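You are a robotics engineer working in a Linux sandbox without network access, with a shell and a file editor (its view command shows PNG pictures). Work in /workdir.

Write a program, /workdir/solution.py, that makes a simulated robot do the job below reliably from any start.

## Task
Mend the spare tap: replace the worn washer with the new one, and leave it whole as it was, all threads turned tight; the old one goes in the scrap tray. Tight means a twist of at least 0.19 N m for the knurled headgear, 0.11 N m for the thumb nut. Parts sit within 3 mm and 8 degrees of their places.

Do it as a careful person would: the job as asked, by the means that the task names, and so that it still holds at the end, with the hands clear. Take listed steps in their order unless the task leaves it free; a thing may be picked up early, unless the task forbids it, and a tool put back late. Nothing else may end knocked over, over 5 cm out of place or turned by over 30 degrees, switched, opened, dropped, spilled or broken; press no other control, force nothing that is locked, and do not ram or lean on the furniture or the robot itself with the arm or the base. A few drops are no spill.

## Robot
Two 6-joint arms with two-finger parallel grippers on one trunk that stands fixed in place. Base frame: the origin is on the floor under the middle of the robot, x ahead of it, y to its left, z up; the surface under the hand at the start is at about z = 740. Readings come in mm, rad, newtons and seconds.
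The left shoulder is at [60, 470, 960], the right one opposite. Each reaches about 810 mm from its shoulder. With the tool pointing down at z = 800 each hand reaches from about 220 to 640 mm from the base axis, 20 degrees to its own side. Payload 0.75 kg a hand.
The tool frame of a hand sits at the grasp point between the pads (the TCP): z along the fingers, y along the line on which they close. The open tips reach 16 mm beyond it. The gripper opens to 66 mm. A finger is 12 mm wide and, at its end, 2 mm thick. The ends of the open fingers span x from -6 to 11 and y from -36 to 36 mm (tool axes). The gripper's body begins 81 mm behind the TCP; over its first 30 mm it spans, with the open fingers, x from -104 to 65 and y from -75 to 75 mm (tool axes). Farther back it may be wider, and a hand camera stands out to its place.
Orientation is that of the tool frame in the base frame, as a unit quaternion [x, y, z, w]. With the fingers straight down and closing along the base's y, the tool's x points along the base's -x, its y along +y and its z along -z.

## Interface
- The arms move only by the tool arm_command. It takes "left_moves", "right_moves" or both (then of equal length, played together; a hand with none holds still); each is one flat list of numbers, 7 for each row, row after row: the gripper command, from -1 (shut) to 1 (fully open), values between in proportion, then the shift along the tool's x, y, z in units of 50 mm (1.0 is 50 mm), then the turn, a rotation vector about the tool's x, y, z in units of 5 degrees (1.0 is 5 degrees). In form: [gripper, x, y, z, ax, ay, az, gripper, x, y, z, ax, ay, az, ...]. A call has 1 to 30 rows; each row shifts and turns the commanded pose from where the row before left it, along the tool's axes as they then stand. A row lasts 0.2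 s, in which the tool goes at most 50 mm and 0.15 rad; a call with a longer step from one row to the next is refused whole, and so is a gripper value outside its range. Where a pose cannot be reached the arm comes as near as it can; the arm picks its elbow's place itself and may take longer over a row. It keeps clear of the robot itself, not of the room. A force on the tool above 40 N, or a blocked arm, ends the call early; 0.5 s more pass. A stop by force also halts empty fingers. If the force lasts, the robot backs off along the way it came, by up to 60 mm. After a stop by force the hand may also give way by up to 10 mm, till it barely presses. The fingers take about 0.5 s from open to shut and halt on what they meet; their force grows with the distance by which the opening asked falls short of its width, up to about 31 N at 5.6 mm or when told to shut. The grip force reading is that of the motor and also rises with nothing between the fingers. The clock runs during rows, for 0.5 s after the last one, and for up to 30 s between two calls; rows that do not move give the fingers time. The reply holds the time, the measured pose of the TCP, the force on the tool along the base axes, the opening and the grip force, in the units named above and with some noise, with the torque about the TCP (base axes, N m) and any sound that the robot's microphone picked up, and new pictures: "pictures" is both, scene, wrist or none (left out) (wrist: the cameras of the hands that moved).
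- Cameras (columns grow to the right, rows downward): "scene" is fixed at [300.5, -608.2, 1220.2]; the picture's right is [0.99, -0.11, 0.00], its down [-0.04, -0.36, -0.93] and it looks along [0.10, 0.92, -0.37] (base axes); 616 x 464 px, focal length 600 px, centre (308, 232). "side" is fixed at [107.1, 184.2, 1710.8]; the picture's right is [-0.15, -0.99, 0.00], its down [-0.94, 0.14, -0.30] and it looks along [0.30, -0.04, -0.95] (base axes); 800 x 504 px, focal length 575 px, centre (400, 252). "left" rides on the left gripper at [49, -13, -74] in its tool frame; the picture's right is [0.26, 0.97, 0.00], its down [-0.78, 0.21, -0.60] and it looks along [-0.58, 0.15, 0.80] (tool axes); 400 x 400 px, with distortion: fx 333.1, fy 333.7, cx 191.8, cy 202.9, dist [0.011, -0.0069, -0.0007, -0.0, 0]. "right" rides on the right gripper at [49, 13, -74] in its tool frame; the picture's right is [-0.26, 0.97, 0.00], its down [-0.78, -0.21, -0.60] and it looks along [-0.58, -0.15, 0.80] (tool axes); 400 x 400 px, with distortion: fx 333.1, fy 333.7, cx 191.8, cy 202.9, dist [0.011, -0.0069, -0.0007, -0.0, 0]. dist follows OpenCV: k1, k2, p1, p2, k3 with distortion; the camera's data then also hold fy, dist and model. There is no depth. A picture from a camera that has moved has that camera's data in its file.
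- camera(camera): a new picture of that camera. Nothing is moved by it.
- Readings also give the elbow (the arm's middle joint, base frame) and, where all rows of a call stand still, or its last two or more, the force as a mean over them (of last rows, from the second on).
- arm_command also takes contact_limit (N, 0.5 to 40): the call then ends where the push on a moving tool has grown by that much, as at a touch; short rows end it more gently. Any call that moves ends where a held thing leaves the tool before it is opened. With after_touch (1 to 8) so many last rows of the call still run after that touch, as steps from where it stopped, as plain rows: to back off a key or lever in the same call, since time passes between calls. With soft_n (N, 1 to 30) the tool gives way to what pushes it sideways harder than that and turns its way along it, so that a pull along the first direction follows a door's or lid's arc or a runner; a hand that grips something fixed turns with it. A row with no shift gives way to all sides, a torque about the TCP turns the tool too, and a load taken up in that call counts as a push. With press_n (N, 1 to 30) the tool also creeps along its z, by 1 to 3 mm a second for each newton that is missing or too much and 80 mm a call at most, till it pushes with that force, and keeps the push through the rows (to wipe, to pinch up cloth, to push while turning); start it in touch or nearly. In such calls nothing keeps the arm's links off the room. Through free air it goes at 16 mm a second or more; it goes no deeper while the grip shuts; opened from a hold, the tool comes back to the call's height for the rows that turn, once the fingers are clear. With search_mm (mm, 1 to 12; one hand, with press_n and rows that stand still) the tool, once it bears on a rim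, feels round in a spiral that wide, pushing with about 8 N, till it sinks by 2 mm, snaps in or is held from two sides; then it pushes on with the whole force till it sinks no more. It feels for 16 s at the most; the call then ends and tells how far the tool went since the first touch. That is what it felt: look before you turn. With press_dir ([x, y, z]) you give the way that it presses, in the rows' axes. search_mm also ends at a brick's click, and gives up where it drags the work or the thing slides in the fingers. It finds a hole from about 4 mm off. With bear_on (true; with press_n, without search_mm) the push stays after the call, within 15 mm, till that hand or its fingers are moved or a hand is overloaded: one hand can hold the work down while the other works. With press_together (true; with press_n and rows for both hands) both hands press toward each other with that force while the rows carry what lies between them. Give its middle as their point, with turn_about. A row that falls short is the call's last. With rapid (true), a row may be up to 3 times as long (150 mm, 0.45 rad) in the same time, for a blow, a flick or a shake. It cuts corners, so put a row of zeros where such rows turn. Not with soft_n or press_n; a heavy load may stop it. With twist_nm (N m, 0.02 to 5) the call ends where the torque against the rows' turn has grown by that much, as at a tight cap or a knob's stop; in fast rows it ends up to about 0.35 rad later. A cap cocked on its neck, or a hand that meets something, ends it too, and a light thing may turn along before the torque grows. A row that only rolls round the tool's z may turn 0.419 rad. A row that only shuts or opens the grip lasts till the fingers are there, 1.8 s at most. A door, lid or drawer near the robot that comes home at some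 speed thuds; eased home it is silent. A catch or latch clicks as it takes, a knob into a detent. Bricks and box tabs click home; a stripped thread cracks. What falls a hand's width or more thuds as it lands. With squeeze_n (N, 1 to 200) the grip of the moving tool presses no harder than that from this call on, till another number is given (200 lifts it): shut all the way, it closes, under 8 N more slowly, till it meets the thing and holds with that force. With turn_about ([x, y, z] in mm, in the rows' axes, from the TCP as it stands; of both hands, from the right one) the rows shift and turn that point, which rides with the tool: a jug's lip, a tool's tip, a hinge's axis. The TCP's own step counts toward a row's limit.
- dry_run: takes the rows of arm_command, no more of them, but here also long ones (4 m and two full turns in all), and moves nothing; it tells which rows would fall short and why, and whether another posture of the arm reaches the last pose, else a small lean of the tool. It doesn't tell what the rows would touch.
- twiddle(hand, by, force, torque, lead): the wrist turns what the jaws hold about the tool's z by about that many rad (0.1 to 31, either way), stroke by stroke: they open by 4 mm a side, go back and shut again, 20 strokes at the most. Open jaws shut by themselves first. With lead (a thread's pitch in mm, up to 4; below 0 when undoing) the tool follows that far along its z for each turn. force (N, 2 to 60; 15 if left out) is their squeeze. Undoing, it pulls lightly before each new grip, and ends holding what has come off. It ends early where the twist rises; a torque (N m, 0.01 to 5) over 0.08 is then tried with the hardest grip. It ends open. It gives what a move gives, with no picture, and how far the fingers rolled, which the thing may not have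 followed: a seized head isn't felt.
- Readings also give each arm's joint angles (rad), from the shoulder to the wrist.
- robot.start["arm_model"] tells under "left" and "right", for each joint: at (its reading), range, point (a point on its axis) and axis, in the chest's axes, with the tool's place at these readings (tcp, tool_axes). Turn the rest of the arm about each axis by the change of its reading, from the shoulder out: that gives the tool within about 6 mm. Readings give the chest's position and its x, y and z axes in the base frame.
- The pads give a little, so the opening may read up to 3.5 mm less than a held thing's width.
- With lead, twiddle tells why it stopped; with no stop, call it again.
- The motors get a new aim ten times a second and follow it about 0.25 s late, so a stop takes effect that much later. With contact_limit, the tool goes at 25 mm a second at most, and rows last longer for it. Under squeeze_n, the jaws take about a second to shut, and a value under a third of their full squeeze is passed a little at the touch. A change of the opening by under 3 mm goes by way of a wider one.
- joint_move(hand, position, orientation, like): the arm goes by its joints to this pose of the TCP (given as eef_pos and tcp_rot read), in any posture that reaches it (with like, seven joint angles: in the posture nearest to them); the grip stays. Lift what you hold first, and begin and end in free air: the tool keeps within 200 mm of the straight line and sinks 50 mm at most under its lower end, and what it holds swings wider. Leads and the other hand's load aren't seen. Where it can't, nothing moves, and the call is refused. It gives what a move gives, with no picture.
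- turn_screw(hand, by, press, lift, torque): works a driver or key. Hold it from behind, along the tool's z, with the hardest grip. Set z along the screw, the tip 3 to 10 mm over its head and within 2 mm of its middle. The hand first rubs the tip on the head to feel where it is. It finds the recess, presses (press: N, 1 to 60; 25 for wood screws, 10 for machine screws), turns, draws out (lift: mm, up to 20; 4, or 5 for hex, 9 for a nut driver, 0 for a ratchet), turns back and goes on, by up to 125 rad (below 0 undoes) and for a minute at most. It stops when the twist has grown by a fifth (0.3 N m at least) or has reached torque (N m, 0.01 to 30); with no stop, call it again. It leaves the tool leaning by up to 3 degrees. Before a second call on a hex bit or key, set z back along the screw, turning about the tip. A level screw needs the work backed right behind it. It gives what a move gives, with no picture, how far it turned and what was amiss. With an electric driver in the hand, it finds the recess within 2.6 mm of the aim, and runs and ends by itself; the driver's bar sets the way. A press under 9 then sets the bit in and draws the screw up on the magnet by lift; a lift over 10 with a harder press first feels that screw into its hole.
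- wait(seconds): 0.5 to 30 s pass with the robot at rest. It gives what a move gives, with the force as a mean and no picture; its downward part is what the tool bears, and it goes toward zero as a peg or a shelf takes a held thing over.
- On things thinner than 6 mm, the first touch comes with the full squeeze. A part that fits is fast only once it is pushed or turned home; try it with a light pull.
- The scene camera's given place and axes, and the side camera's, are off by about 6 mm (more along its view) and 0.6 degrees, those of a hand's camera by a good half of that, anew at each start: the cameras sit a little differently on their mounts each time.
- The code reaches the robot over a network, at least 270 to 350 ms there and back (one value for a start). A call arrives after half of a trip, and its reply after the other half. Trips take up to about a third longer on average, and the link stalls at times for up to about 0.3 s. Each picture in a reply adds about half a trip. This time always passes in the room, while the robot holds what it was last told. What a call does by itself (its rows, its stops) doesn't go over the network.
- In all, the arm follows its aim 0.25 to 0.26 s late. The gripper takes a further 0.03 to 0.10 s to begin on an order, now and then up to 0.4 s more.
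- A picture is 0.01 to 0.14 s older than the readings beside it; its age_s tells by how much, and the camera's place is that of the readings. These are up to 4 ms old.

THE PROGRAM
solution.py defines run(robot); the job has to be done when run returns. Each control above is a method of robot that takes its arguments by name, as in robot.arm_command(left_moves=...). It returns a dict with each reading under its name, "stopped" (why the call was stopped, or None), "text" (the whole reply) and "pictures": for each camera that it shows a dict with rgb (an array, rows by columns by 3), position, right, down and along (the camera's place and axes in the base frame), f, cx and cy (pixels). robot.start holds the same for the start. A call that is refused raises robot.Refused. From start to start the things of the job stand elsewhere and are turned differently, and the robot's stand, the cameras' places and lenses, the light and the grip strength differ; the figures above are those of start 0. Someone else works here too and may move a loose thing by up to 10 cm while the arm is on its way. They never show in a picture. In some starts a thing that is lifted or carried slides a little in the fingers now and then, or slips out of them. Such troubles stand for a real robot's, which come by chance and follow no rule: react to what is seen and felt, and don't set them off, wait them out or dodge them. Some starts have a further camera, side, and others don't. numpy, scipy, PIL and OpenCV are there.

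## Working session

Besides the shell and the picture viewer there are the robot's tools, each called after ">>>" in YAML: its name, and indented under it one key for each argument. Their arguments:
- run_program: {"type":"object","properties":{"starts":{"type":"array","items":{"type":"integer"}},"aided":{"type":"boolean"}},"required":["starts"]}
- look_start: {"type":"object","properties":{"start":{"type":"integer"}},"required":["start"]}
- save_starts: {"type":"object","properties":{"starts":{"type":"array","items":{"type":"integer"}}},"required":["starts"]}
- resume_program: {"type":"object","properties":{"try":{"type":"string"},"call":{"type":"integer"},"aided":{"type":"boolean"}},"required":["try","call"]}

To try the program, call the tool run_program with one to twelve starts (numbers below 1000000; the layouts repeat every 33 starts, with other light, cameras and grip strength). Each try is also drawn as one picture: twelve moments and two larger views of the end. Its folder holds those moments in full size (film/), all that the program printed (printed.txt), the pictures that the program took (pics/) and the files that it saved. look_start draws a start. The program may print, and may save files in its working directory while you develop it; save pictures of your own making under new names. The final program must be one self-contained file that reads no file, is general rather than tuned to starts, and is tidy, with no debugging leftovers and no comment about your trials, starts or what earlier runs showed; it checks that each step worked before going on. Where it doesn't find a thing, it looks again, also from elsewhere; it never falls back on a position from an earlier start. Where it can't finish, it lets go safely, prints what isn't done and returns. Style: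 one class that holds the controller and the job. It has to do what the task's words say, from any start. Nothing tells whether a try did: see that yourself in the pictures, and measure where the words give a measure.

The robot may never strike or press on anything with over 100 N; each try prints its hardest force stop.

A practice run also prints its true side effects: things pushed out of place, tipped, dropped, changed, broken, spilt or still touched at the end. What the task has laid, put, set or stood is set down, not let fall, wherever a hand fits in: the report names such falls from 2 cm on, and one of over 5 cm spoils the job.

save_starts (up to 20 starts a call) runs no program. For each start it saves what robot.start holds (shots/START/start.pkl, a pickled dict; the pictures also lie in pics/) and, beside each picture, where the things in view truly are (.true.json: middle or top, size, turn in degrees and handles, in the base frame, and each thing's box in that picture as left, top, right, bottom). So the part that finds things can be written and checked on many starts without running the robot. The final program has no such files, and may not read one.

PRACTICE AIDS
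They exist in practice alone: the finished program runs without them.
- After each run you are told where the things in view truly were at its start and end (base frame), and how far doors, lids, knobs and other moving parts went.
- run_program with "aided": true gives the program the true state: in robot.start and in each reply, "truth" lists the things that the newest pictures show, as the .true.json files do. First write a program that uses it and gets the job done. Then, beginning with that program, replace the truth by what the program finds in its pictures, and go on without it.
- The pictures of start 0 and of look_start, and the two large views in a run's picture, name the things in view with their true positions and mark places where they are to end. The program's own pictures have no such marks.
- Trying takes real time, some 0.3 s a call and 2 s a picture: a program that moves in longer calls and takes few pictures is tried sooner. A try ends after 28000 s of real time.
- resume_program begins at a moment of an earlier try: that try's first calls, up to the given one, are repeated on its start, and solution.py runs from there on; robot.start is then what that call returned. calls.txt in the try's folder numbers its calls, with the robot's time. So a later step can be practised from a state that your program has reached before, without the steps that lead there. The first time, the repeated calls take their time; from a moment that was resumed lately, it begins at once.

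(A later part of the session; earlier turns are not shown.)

>>> run_program:
  starts: [27,2,3,4,8,9,10,28,29,30,31,32]
  aided: true

```text
start 27: the program ran to its end; ended at 1358 s after 614 calls; force stops 0; side effects: none; picture: runs/039_start27/film.png
truly, at the start (base frame, mm): new washer middle [370.0, 232.0, 759.0], turned 18.0 degrees; bell cover middle [336.0, 100.0, 838.0], turned -90.0 degrees; cross handle middle [336.0, 100.0, 870.0], turned -90.0 degrees; thumb nut middle [336.0, 100.0, 885.0], turned -90.0 degrees; scrap top [306.0, -60.0, 744.0], turned 146.0 degrees; scrap tray middle [306.0, -60.0, 753.0], turned 146.0 degrees; red tin middle [291.0, -235.0, 763.0], turned 0.0 degrees; yellow tin middle [471.0, -235.0, 763.0], turned 0.0 degrees; tap leaflet middle [636.0, 104.0, 873.0], turned -102.0 degrees
truly, at the end (base frame, mm): new washer middle [336.0, 100.0, 817.0], turned 3.0 degrees; bell cover middle [337.0, 99.0, 838.0], turned -89.0 degrees; cross handle middle [336.0, 100.0, 870.0], turned 178.0 degrees; thumb nut middle [336.0, 100.0, 885.0], turned 62.0 degrees; worn washer middle [306.0, -61.0, 763.0], turned -117.0 degrees; scrap top [307.0, -62.0, 744.0], turned 146.0 degrees; long spoon middle [234.0, -451.0, 757.0], turned -90.0 degrees; spoon rest middle [234.0, -448.0, 748.0], turned -90.0 degrees; rice rack middle [331.0, -375.0, 755.0], turned -90.0 degrees; divider middle [341.0, -541.0, 755.0], turned -30.0 degrees; red tin middle [291.0, -235.0, 763.0], turned 0.0 degrees; tiffin frame middle [446.0, -450.0, 820.0], turned -90.0 degrees; tap leaflet middle [636.0, 104.0, 873.0], turned -102.0 degrees; yellow tin middle [471.0, -235.0, 763.0], turned 0.0 degrees
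Setback: the headgear slipped from the fingers.
Setback: the arm was stopped on its way.
The tap is mended.
calls 614 looks 63 clock 1357.6

start 2: the program ran to its end; ended at 1098 s after 508 calls; force stops 0; side effects: none; picture: runs/039_start2/film.png
truly, at the start (base frame, mm): new washer middle [243.0, 176.0, 759.0], turned 13.0 degrees; bell cover middle [336.0, 100.0, 838.0], turned -90.0 degrees; cross handle middle [336.0, 100.0, 870.0], turned -90.0 degrees; thumb nut middle [336.0, 100.0, 885.0], turned -90.0 degrees; scrap top [391.0, 265.0, 744.0], turned -88.0 degrees; scrap tray middle [391.0, 265.0, 753.0], turned -88.0 degrees; red tin middle [291.0, -235.0, 763.0], turned 0.0 degrees; yellow tin middle [471.0, -235.0, 763.0], turned 0.0 degrees; tap leaflet middle [671.0, 48.0, 873.0], turned -89.0 degrees
truly, at the end (base frame, mm): new washer middle [336.0, 99.0, 817.0], turned -27.0 degrees; bell cover middle [337.0, 100.0, 838.0], turned -90.0 degrees; cross handle middle [336.0, 100.0, 870.0], turned -85.0 degrees; thumb nut middle [336.0, 100.0, 885.0], turned 61.0 degrees; scrap top [393.0, 264.0, 744.0], turned -88.0 degrees; scrap tray middle [393.0, 264.0, 753.0], turned -88.0 degrees; long spoon middle [234.0, -451.0, 757.0], turned -90.0 degrees; spoon rest middle [234.0, -448.0, 748.0], turned -90.0 degrees; rice rack middle [331.0, -375.0, 755.0], turned -90.0 degrees; divider middle [341.0, -541.0, 755.0], turned -30.0 degrees; red tin middle [291.0, -235.0, 763.0], turned 0.0 degrees; tiffin frame middle [446.0, -450.0, 820.0], turned -90.0 degrees; yellow tin middle [471.0, -235.0, 763.0], turned 0.0 degrees
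The tap is mended.
calls 508 looks 55 clock 1098.2

start 3: the program ran to its end; ended at 1106 s after 493 calls; force stops 0; side effects: none; picture: runs/039_start3/film.png
truly, at the start (base frame, mm): new washer middle [255.0, -15.0, 759.0], turned -128.0 degrees; bell cover middle [336.0, 100.0, 838.0], turned -90.0 degrees; cross handle middle [336.0, 100.0, 870.0], turned -90.0 degrees; thumb nut middle [336.0, 100.0, 885.0], turned -90.0 degrees; scrap top [391.0, 265.0, 744.0], turned -88.0 degrees; scrap tray middle [391.0, 265.0, 753.0], turned -88.0 degrees; red tin middle [291.0, -235.0, 763.0], turned 0.0 degrees; yellow tin middle [471.0, -235.0, 763.0], turned 0.0 degrees
truly, at the end (base frame, mm): new washer middle [336.0, 100.0, 817.0], turned -158.0 degrees; bell cover middle [337.0, 100.0, 838.0], turned -89.0 degrees; cross handle middle [336.0, 100.0, 870.0], turned -92.0 degrees; thumb nut middle [336.0, 100.0, 885.0], turned 61.0 degrees; worn washer middle [392.0, 266.0, 763.0], turned -68.0 degrees; scrap top [391.0, 265.0, 744.0], turned -88.0 degrees; scrap tray middle [391.0, 265.0, 753.0], turned -88.0 degrees; long spoon middle [234.0, -451.0, 757.0], turned -90.0 degrees; spoon rest middle [234.0, -448.0, 748.0], turned -90.0 degrees; rice rack middle [331.0, -375.0, 755.0], turned -90.0 degrees; divider middle [341.0, -541.0, 755.0], turned -30.0 degrees; red tin middle [291.0, -235.0, 763.0], turned 0.0 degrees; tiffin frame middle [446.0, -450.0, 820.0], turned -90.0 degrees; yellow tin middle [471.0, -235.0, 763.0], turned 0.0 degrees
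The tap is mended.
calls 493 looks 55 clock 1106.2

start 4: the program ran to its end; ended at 1131 s after 528 calls; force stops 0; side effects: none; picture: runs/039_start4/film.png
truly, at the start (base frame, mm): new washer middle [339.0, 35.0, 759.0], turned 17.0 degrees; bell cover middle [386.0, 150.0, 838.0], turned -90.0 degrees; cross handle middle [386.0, 150.0, 870.0], turned -90.0 degrees; thumb nut middle [386.0, 150.0, 885.0], turned -90.0 degrees; scrap top [441.0, 315.0, 744.0], turned -88.0 degrees; red tin middle [341.0, -185.0, 763.0], turned 0.0 degrees; scrap tray middle [441.0, 315.0, 753.0], turned -88.0 degrees; yellow tin middle [521.0, -185.0, 763.0], turned 0.0 degrees; tap leaflet middle [645.0, 119.0, 873.0], turned -99.0 degrees; rice rack middle [381.0, -325.0, 755.0], turned -90.0 degrees
truly, at the end (base frame, mm): new washer middle [386.0, 150.0, 817.0], turned 35.0 degrees; bell cover middle [386.0, 149.0, 838.0], turned -96.0 degrees; cross handle middle [386.0, 150.0, 870.0], turned -164.0 degrees; thumb nut middle [386.0, 150.0, 885.0], turned 71.0 degrees; worn washer middle [442.0, 313.0, 763.0], turned -67.0 degrees; scrap top [441.0, 315.0, 744.0], turned -88.0 degrees; scrap tray middle [441.0, 315.0, 753.0], turned -88.0 degrees; long spoon middle [284.0, -401.0, 757.0], turned -90.0 degrees; spoon rest middle [284.0, -398.0, 748.0], turned -90.0 degrees; divider middle [391.0, -491.0, 755.0], turned -30.0 degrees; rice rack middle [381.0, -325.0, 755.0], turned -90.0 degrees; tiffin frame middle [496.0, -400.0, 820.0], turned -90.0 degrees; red tin middle [341.0, -185.0, 763.0], turned 0.0 degrees; tap leaflet middle [645.0, 119.0, 873.0], turned -99.0 degrees
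Setback: the new washer slipped from the fingers.
The tap is mended.
calls 528 looks 61 clock 1131.1

start 8: the program ran to its end; ended at 1067 s after 486 calls; force stops 0; side effects: none; picture: runs/039_start8/film.png
truly, at the start (base frame, mm): new washer middle [289.0, -33.0, 759.0], turned -42.0 degrees; bell cover middle [336.0, 100.0, 838.0], turned -90.0 degrees; cross handle middle [336.0, 100.0, 870.0], turned -90.0 degrees; thumb nut middle [336.0, 100.0, 885.0], turned -90.0 degrees; scrap top [391.0, 265.0, 744.0], turned -88.0 degrees; scrap tray middle [391.0, 265.0, 753.0], turned -88.0 degrees; red tin middle [291.0, -235.0, 763.0], turned 0.0 degrees; tap leaflet middle [612.0, 85.0, 873.0], turned -95.0 degrees; yellow tin middle [471.0, -235.0, 763.0], turned 0.0 degrees
truly, at the end (base frame, mm): new washer middle [337.0, 100.0, 817.0], turned -30.0 degrees; bell cover middle [337.0, 99.0, 838.0], turned -89.0 degrees; cross handle middle [336.0, 100.0, 870.0], turned -82.0 degrees; knurled headgear middle [336.0, 100.0, 848.0], turned 98.0 degrees; thumb nut middle [336.0, 100.0, 885.0], turned 61.0 degrees; worn washer middle [392.0, 265.0, 763.0], turned -68.0 degrees; scrap top [391.0, 265.0, 744.0], turned -88.0 degrees; scrap tray middle [391.0, 265.0, 753.0], turned -88.0 degrees; long spoon middle [234.0, -451.0, 757.0], turned -90.0 degrees; spoon rest middle [234.0, -448.0, 748.0], turned -90.0 degrees; rice rack middle [331.0, -375.0, 755.0], turned -90.0 degrees; divider middle [341.0, -541.0, 755.0], turned -30.0 degrees; red tin middle [291.0, -235.0, 763.0], turned 0.0 degrees; tiffin frame middle [446.0, -450.0, 820.0], turned -90.0 degrees; tap leaflet middle [612.0, 85.0, 873.0], turned -95.0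 degrees; yellow tin middle [471.0, -235.0, 763.0], turned 0.0 degrees
The tap is mended.
calls 486 looks 55 clock 1066.4

start 9: the program ran to its end; ended at 1208 s after 563 calls; force stops 0; side effects: none; picture: runs/039_start9/film.png
truly, at the start (base frame, mm): new washer middle [268.0, 58.0, 759.0], turned 90.0 degrees; bell cover middle [386.0, 150.0, 838.0], turned -90.0 degrees; cross handle middle [386.0, 150.0, 870.0], turned -90.0 degrees; thumb nut middle [386.0, 150.0, 885.0], turned -90.0 degrees; scrap top [441.0, 315.0, 744.0], turned -88.0 degrees; red tin middle [341.0, -185.0, 763.0], turned 0.0 degrees; scrap tray middle [441.0, 315.0, 753.0], turned -88.0 degrees; yellow tin middle [521.0, -185.0, 763.0], turned 0.0 degrees; rice rack middle [381.0, -325.0, 755.0], turned -90.0 degrees
truly, at the end (base frame, mm): new washer middle [386.0, 149.0, 817.0], turned 124.0 degrees; bell cover middle [386.0, 149.0, 838.0], turned -7.0 degrees; cross handle middle [386.0, 150.0, 870.0], turned -91.0 degrees; thumb nut middle [386.0, 150.0, 885.0], turned 71.0 degrees; worn washer middle [432.0, 314.0, 763.0], turned -68.0 degrees; scrap top [442.0, 315.0, 744.0], turned -88.0 degrees; scrap tray middle [442.0, 315.0, 753.0], turned -88.0 degrees; long spoon middle [284.0, -401.0, 757.0], turned -90.0 degrees; spoon rest middle [284.0, -398.0, 748.0], turned -90.0 degrees; divider middle [391.0, -491.0, 755.0], turned -30.0 degrees; rice rack middle [381.0, -325.0, 755.0], turned -90.0 degrees; tiffin frame middle [496.0, -400.0, 820.0], turned -90.0 degrees; red tin middle [341.0, -185.0, 763.0], turned 0.0 degrees; tap leaflet middle [681.0, 148.0, 873.0], turned -89.0 degrees
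The tap is mended.
calls 563 looks 81 clock 1207.4

start 10: the program ran to its end; ended at 820 s after 329 calls; force stops 0; side effects: none; picture: runs/039_start10/film.png
truly, at the start (base frame, mm): new washer middle [348.0, -4.0, 759.0], turned -83.0 degrees; bell cover middle [386.0, 100.0, 838.0], turned -90.0 degrees; cross handle middle [386.0, 100.0, 870.0], turned -90.0 degrees; thumb nut middle [386.0, 100.0, 885.0], turned -90.0 degrees; scrap top [441.0, 265.0, 744.0], turned -88.0 degrees; red tin middle [341.0, -235.0, 763.0], turned 0.0 degrees; yellow tin middle [521.0, -235.0, 763.0], turned 0.0 degrees; tap leaflet middle [629.0, 121.0, 873.0], turned -88.0 degrees; scrap tray middle [441.0, 265.0, 753.0], turned -88.0 degrees; rice rack middle [381.0, -375.0, 755.0], turned -90.0 degrees
truly, at the end (base frame, mm): new washer middle [348.0, -4.0, 759.0], turned -83.0 degrees; bell cover middle [330.0, 299.0, 760.0], turned -73.0 degrees; cross handle middle [325.0, 203.0, 762.0], turned 30.0 degrees; knurled headgear middle [271.0, 58.0, 778.0], turned 48.0 degrees; thumb nut middle [324.0, 203.0, 748.0], turned 0.0 degrees; worn washer middle [276.0, 148.0, 759.0], turned -94.0 degrees; scrap top [441.0, 265.0, 744.0], turned -88.0 degrees; scrap tray middle [441.0, 265.0, 753.0], turned -88.0 degrees; long spoon middle [284.0, -451.0, 757.0], turned -90.0 degrees; spoon rest middle [284.0, -448.0, 748.0], turned -90.0 degrees; rice rack middle [381.0, -375.0, 755.0], turned -90.0 degrees; red tin middle [341.0, -235.0, 763.0], turned 0.0 degrees; divider middle [391.0, -541.0, 755.0], turned -30.0 degrees; tap leaflet middle [629.0, 121.0, 873.0], turned -88.0 degrees; tiffin frame middle [496.0, -450.0, 820.0], turned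 -90.0 degrees
Setback: the tray is not where it was seen.
Setback: the tray is not where it was seen.
Setback: the tray is not where it was seen.
Setback: the tray is not where it was seen.
Setback: the tray is not where it was seen.
Setback: the tray is not where it was seen.
Stopped because a step keeps failing. Not done: taking off the worn washer, fitting the new washer, fitting the headgear, fitting the bell, fitting the handle, fitting the nut.
calls 329 looks 77 clock 819.6

start 28: the program ran to its end; ended at 1629 s after 676 calls; force stops 0; side effects: tp worn was dropped, not set down; picture: runs/039_start28/film.png
truly, at the start (base frame, mm): new washer middle [234.0, -61.0, 759.0], turned -117.0 degrees; bell cover middle [336.0, 100.0, 838.0], turned -90.0 degrees; cross handle middle [336.0, 100.0, 870.0], turned -90.0 degrees; thumb nut middle [336.0, 100.0, 885.0], turned -90.0 degrees; scrap top [391.0, 265.0, 744.0], turned -88.0 degrees; red tin middle [291.0, -235.0, 763.0], turned 0.0 degrees; scrap tray middle [391.0, 265.0, 753.0], turned -88.0 degrees; yellow tin middle [471.0, -235.0, 763.0], turned 0.0 degrees; tap leaflet middle [628.0, 54.0, 873.0], turned -93.0 degrees
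truly, at the end (base frame, mm): new washer middle [336.0, 100.0, 817.0], turned -113.0 degrees; bell cover middle [498.0, 303.0, 760.0], turned -161.0 degrees; cross handle middle [283.0, 205.0, 762.0], turned 40.0 degrees; knurled headgear middle [326.0, 44.0, 758.0], turned -119.0 degrees; thumb nut middle [284.0, 207.0, 748.0], turned 23.0 degrees; worn washer middle [391.0, 270.0, 763.0], turned 59.0 degrees; scrap top [399.0, 267.0, 744.0], turned -91.0 degrees; scrap tray middle [399.0, 267.0, 753.0], turned -91.0 degrees; long spoon middle [234.0, -451.0, 757.0], turned -90.0 degrees; spoon rest middle [234.0, -448.0, 748.0], turned -90.0 degrees; rice rack middle [331.0, -375.0, 755.0], turned -90.0 degrees; divider middle [341.0, -541.0, 755.0], turned -30.0 degrees; red tin middle [291.0, -235.0, 763.0], turned 0.0 degrees; tiffin frame middle [446.0, -450.0, 820.0], turned -90.0 degrees; yellow tin middle [471.0, -235.0, 763.0], turned 0.0 degrees; tap leaflet middle [628.0, 54.0, 873.0], turned -93.0 degrees
Setback: the tray is not where it was seen.
Setback: the tray is not where it was seen.
Setback: the tray is not where it was seen.
Setback: the tray is not where it was seen.
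Setback: the worn washer slipped from the fingers.
Setback: the fingers missed the headgear.
Setback: the headgear is not where it was seen.
Setback: the headgear is not where it was seen.
Setback: the headgear is not where it was seen.
Setback: the headgear is not where it was seen.
Setback: the headgear is not where it was seen.
Stopped because a step keeps failing. Not done: fitting the headgear, fitting the bell, fitting the handle, fitting the nut.
calls 676 looks 166 clock 1628.9

start 29: the program ran to its end; ended at 1140 s after 515 calls; force stops 0; side effects: none; picture: runs/039_start29/film.png
truly, at the start (base frame, mm): new washer middle [416.0, -70.0, 759.0], turned 84.0 degrees; bell cover middle [336.0, 100.0, 838.0], turned -90.0 degrees; cross handle middle [336.0, 100.0, 870.0], turned -90.0 degrees; thumb nut middle [336.0, 100.0, 885.0], turned -90.0 degrees; scrap top [391.0, 265.0, 744.0], turned -88.0 degrees; red tin middle [291.0, -235.0, 763.0], turned 0.0 degrees; scrap tray middle [391.0, 265.0, 753.0], turned -88.0 degrees; yellow tin middle [471.0, -235.0, 763.0], turned 0.0 degrees; tap leaflet middle [614.0, 103.0, 873.0], turned -95.0 degrees; rice rack middle [331.0, -375.0, 755.0], turned -90.0 degrees
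truly, at the end (base frame, mm): new washer middle [336.0, 99.0, 817.0], turned 88.0 degrees; bell cover middle [337.0, 100.0, 838.0], turned -87.0 degrees; cross handle middle [336.0, 100.0, 870.0], turned -88.0 degrees; thumb nut middle [336.0, 100.0, 885.0], turned 99.0 degrees; worn washer middle [393.0, 264.0, 763.0], turned -69.0 degrees; scrap top [392.0, 264.0, 744.0], turned -88.0 degrees; scrap tray middle [392.0, 264.0, 753.0], turned -88.0 degrees; long spoon middle [234.0, -451.0, 757.0], turned -90.0 degrees; spoon rest middle [234.0, -448.0, 748.0], turned -90.0 degrees; rice rack middle [331.0, -375.0, 755.0], turned -90.0 degrees; divider middle [341.0, -541.0, 755.0], turned -30.0 degrees; red tin middle [291.0, -235.0, 763.0], turned 0.0 degrees; tiffin frame middle [446.0, -450.0, 820.0], turned -90.0 degrees; tap leaflet middle [614.0, 103.0, 873.0], turned -95.0 degrees; yellow tin middle [471.0, -235.0, 763.0], turned 0.0 degrees
Setback: the nut is not between the fingers.
The tap is mended.
calls 515 looks 59 clock 1139.4

start 30: the program ran to its end; ended at 1177 s after 528 calls; force stops 0; side effects: none; picture: runs/039_start30/film.png
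truly, at the start (base frame, mm): new washer middle [404.0, -30.0, 759.0], turned 134.0 degrees; bell cover middle [436.0, 100.0, 838.0], turned -90.0 degrees; cross handle middle [436.0, 100.0, 870.0], turned -90.0 degrees; thumb nut middle [436.0, 100.0, 885.0], turned -90.0 degrees; scrap top [491.0, 265.0, 744.0], turned -88.0 degrees; red tin middle [391.0, -235.0, 763.0], turned 0.0 degrees; scrap tray middle [491.0, 265.0, 753.0], turned -88.0 degrees; yellow tin middle [571.0, -235.0, 763.0], turned 0.0 degrees; rice rack middle [431.0, -375.0, 755.0], turned -90.0 degrees
truly, at the end (base frame, mm): new washer middle [436.0, 100.0, 817.0], turned 65.0 degrees; bell cover middle [437.0, 99.0, 838.0], turned -90.0 degrees; cross handle middle [436.0, 100.0, 870.0], turned -104.0 degrees; thumb nut middle [436.0, 100.0, 885.0], turned 47.0 degrees; worn washer middle [491.0, 263.0, 763.0], turned -71.0 degrees; scrap top [490.0, 266.0, 744.0], turned -88.0 degrees; scrap tray middle [490.0, 266.0, 753.0], turned -88.0 degrees; long spoon middle [334.0, -451.0, 757.0], turned -90.0 degrees; spoon rest middle [334.0, -448.0, 748.0], turned -90.0 degrees; rice rack middle [431.0, -375.0, 755.0], turned -90.0 degrees; red tin middle [391.0, -235.0, 763.0], turned 0.0 degrees; divider middle [441.0, -541.0, 755.0], turned -30.0 degrees
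The tap is mended.
calls 528 looks 57 clock 1176.5

start 31: the program ran to its end; ended at 1326 s after 612 calls; force stops 0; side effects: none; picture: runs/039_start31/film.png
truly, at the start (base frame, mm): new washer middle [422.0, -42.0, 759.0], turned 52.0 degrees; bell cover middle [336.0, 100.0, 838.0], turned -90.0 degrees; cross handle middle [336.0, 100.0, 870.0], turned -90.0 degrees; thumb nut middle [336.0, 100.0, 885.0], turned -90.0 degrees; scrap top [391.0, 265.0, 744.0], turned -88.0 degrees; red tin middle [291.0, -235.0, 763.0], turned 0.0 degrees; scrap tray middle [391.0, 265.0, 753.0], turned -88.0 degrees; yellow tin middle [471.0, -235.0, 763.0], turned 0.0 degrees; tap leaflet middle [590.0, 105.0, 873.0], turned -85.0 degrees; rice rack middle [331.0, -375.0, 755.0], turned -90.0 degrees
truly, at the end (base frame, mm): new washer middle [336.0, 99.0, 817.0], turned 53.0 degrees; bell cover middle [336.0, 99.0, 838.0], turned -106.0 degrees; cross handle middle [336.0, 100.0, 870.0], turned -85.0 degrees; thumb nut middle [336.0, 100.0, 885.0], turned 60.0 degrees; worn washer middle [395.0, 264.0, 763.0], turned -37.0 degrees; scrap top [392.0, 265.0, 744.0], turned -88.0 degrees; scrap tray middle [392.0, 265.0, 753.0], turned -88.0 degrees; long spoon middle [234.0, -451.0, 757.0], turned -90.0 degrees; spoon rest middle [234.0, -448.0, 748.0], turned -90.0 degrees; rice rack middle [331.0, -375.0, 755.0], turned -90.0 degrees; divider middle [341.0, -541.0, 755.0], turned -30.0 degrees; red tin middle [291.0, -235.0, 763.0], turned 0.0 degrees; tiffin frame middle [446.0, -450.0, 820.0], turned -90.0 degrees; tap leaflet middle [590.0, 105.0, 873.0], turned -85.0 degrees; yellow tin middle [471.0, -235.0, 763.0], turned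 0.0 degrees
Setback: a place is out of reach.
Setback: the tray is not where it was seen.
Setback: the tray is not where it was seen.
Setback: the tray is not where it was seen.
Setback: the tray is not where it was seen.
Setback: the tray is not where it was seen.
The tap is mended.
calls 612 looks 97 clock 1325.4

start 32: the program ran to its end; ended at 1129 s after 506 calls; force stops 0; side effects: none; picture: runs/039_start32/film.png
truly, at the start (base frame, mm): new washer middle [305.0, -103.0, 759.0], turned 114.0 degrees; bell cover middle [336.0, 100.0, 838.0], turned -90.0 degrees; cross handle middle [336.0, 100.0, 870.0], turned -90.0 degrees; thumb nut middle [336.0, 100.0, 885.0], turned -90.0 degrees; scrap top [391.0, 265.0, 744.0], turned -88.0 degrees; red tin middle [291.0, -235.0, 763.0], turned 0.0 degrees; scrap tray middle [391.0, 265.0, 753.0], turned -88.0 degrees; yellow tin middle [471.0, -235.0, 763.0], turned 0.0 degrees; tap leaflet middle [632.0, 125.0, 873.0], turned -83.0 degrees
truly, at the end (base frame, mm): new washer middle [336.0, 100.0, 817.0], turned 142.0 degrees; bell cover middle [337.0, 100.0, 838.0], turned -89.0 degrees; cross handle middle [336.0, 100.0, 870.0], turned -15.0 degrees; thumb nut middle [336.0, 100.0, 885.0], turned -179.0 degrees; worn washer middle [392.0, 265.0, 763.0], turned -68.0 degrees; scrap top [391.0, 265.0, 744.0], turned -88.0 degrees; scrap tray middle [391.0, 265.0, 753.0], turned -88.0 degrees; long spoon middle [234.0, -451.0, 757.0], turned -90.0 degrees; spoon rest middle [234.0, -448.0, 748.0], turned -90.0 degrees; rice rack middle [331.0, -375.0, 755.0], turned -90.0 degrees; red tin middle [291.0, -235.0, 763.0], turned 0.0 degrees; divider middle [341.0, -541.0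, 755.0], turned -30.0 degrees; tiffin frame middle [446.0, -450.0, 820.0], turned -90.0 degrees; tap leaflet middle [632.0, 125.0, 873.0], turned -83.0 degrees; yellow tin middle [471.0, -235.0, 763.0], turned 0.0 degrees
The tap is mended.
calls 506 looks 55 clock 1128.4
```

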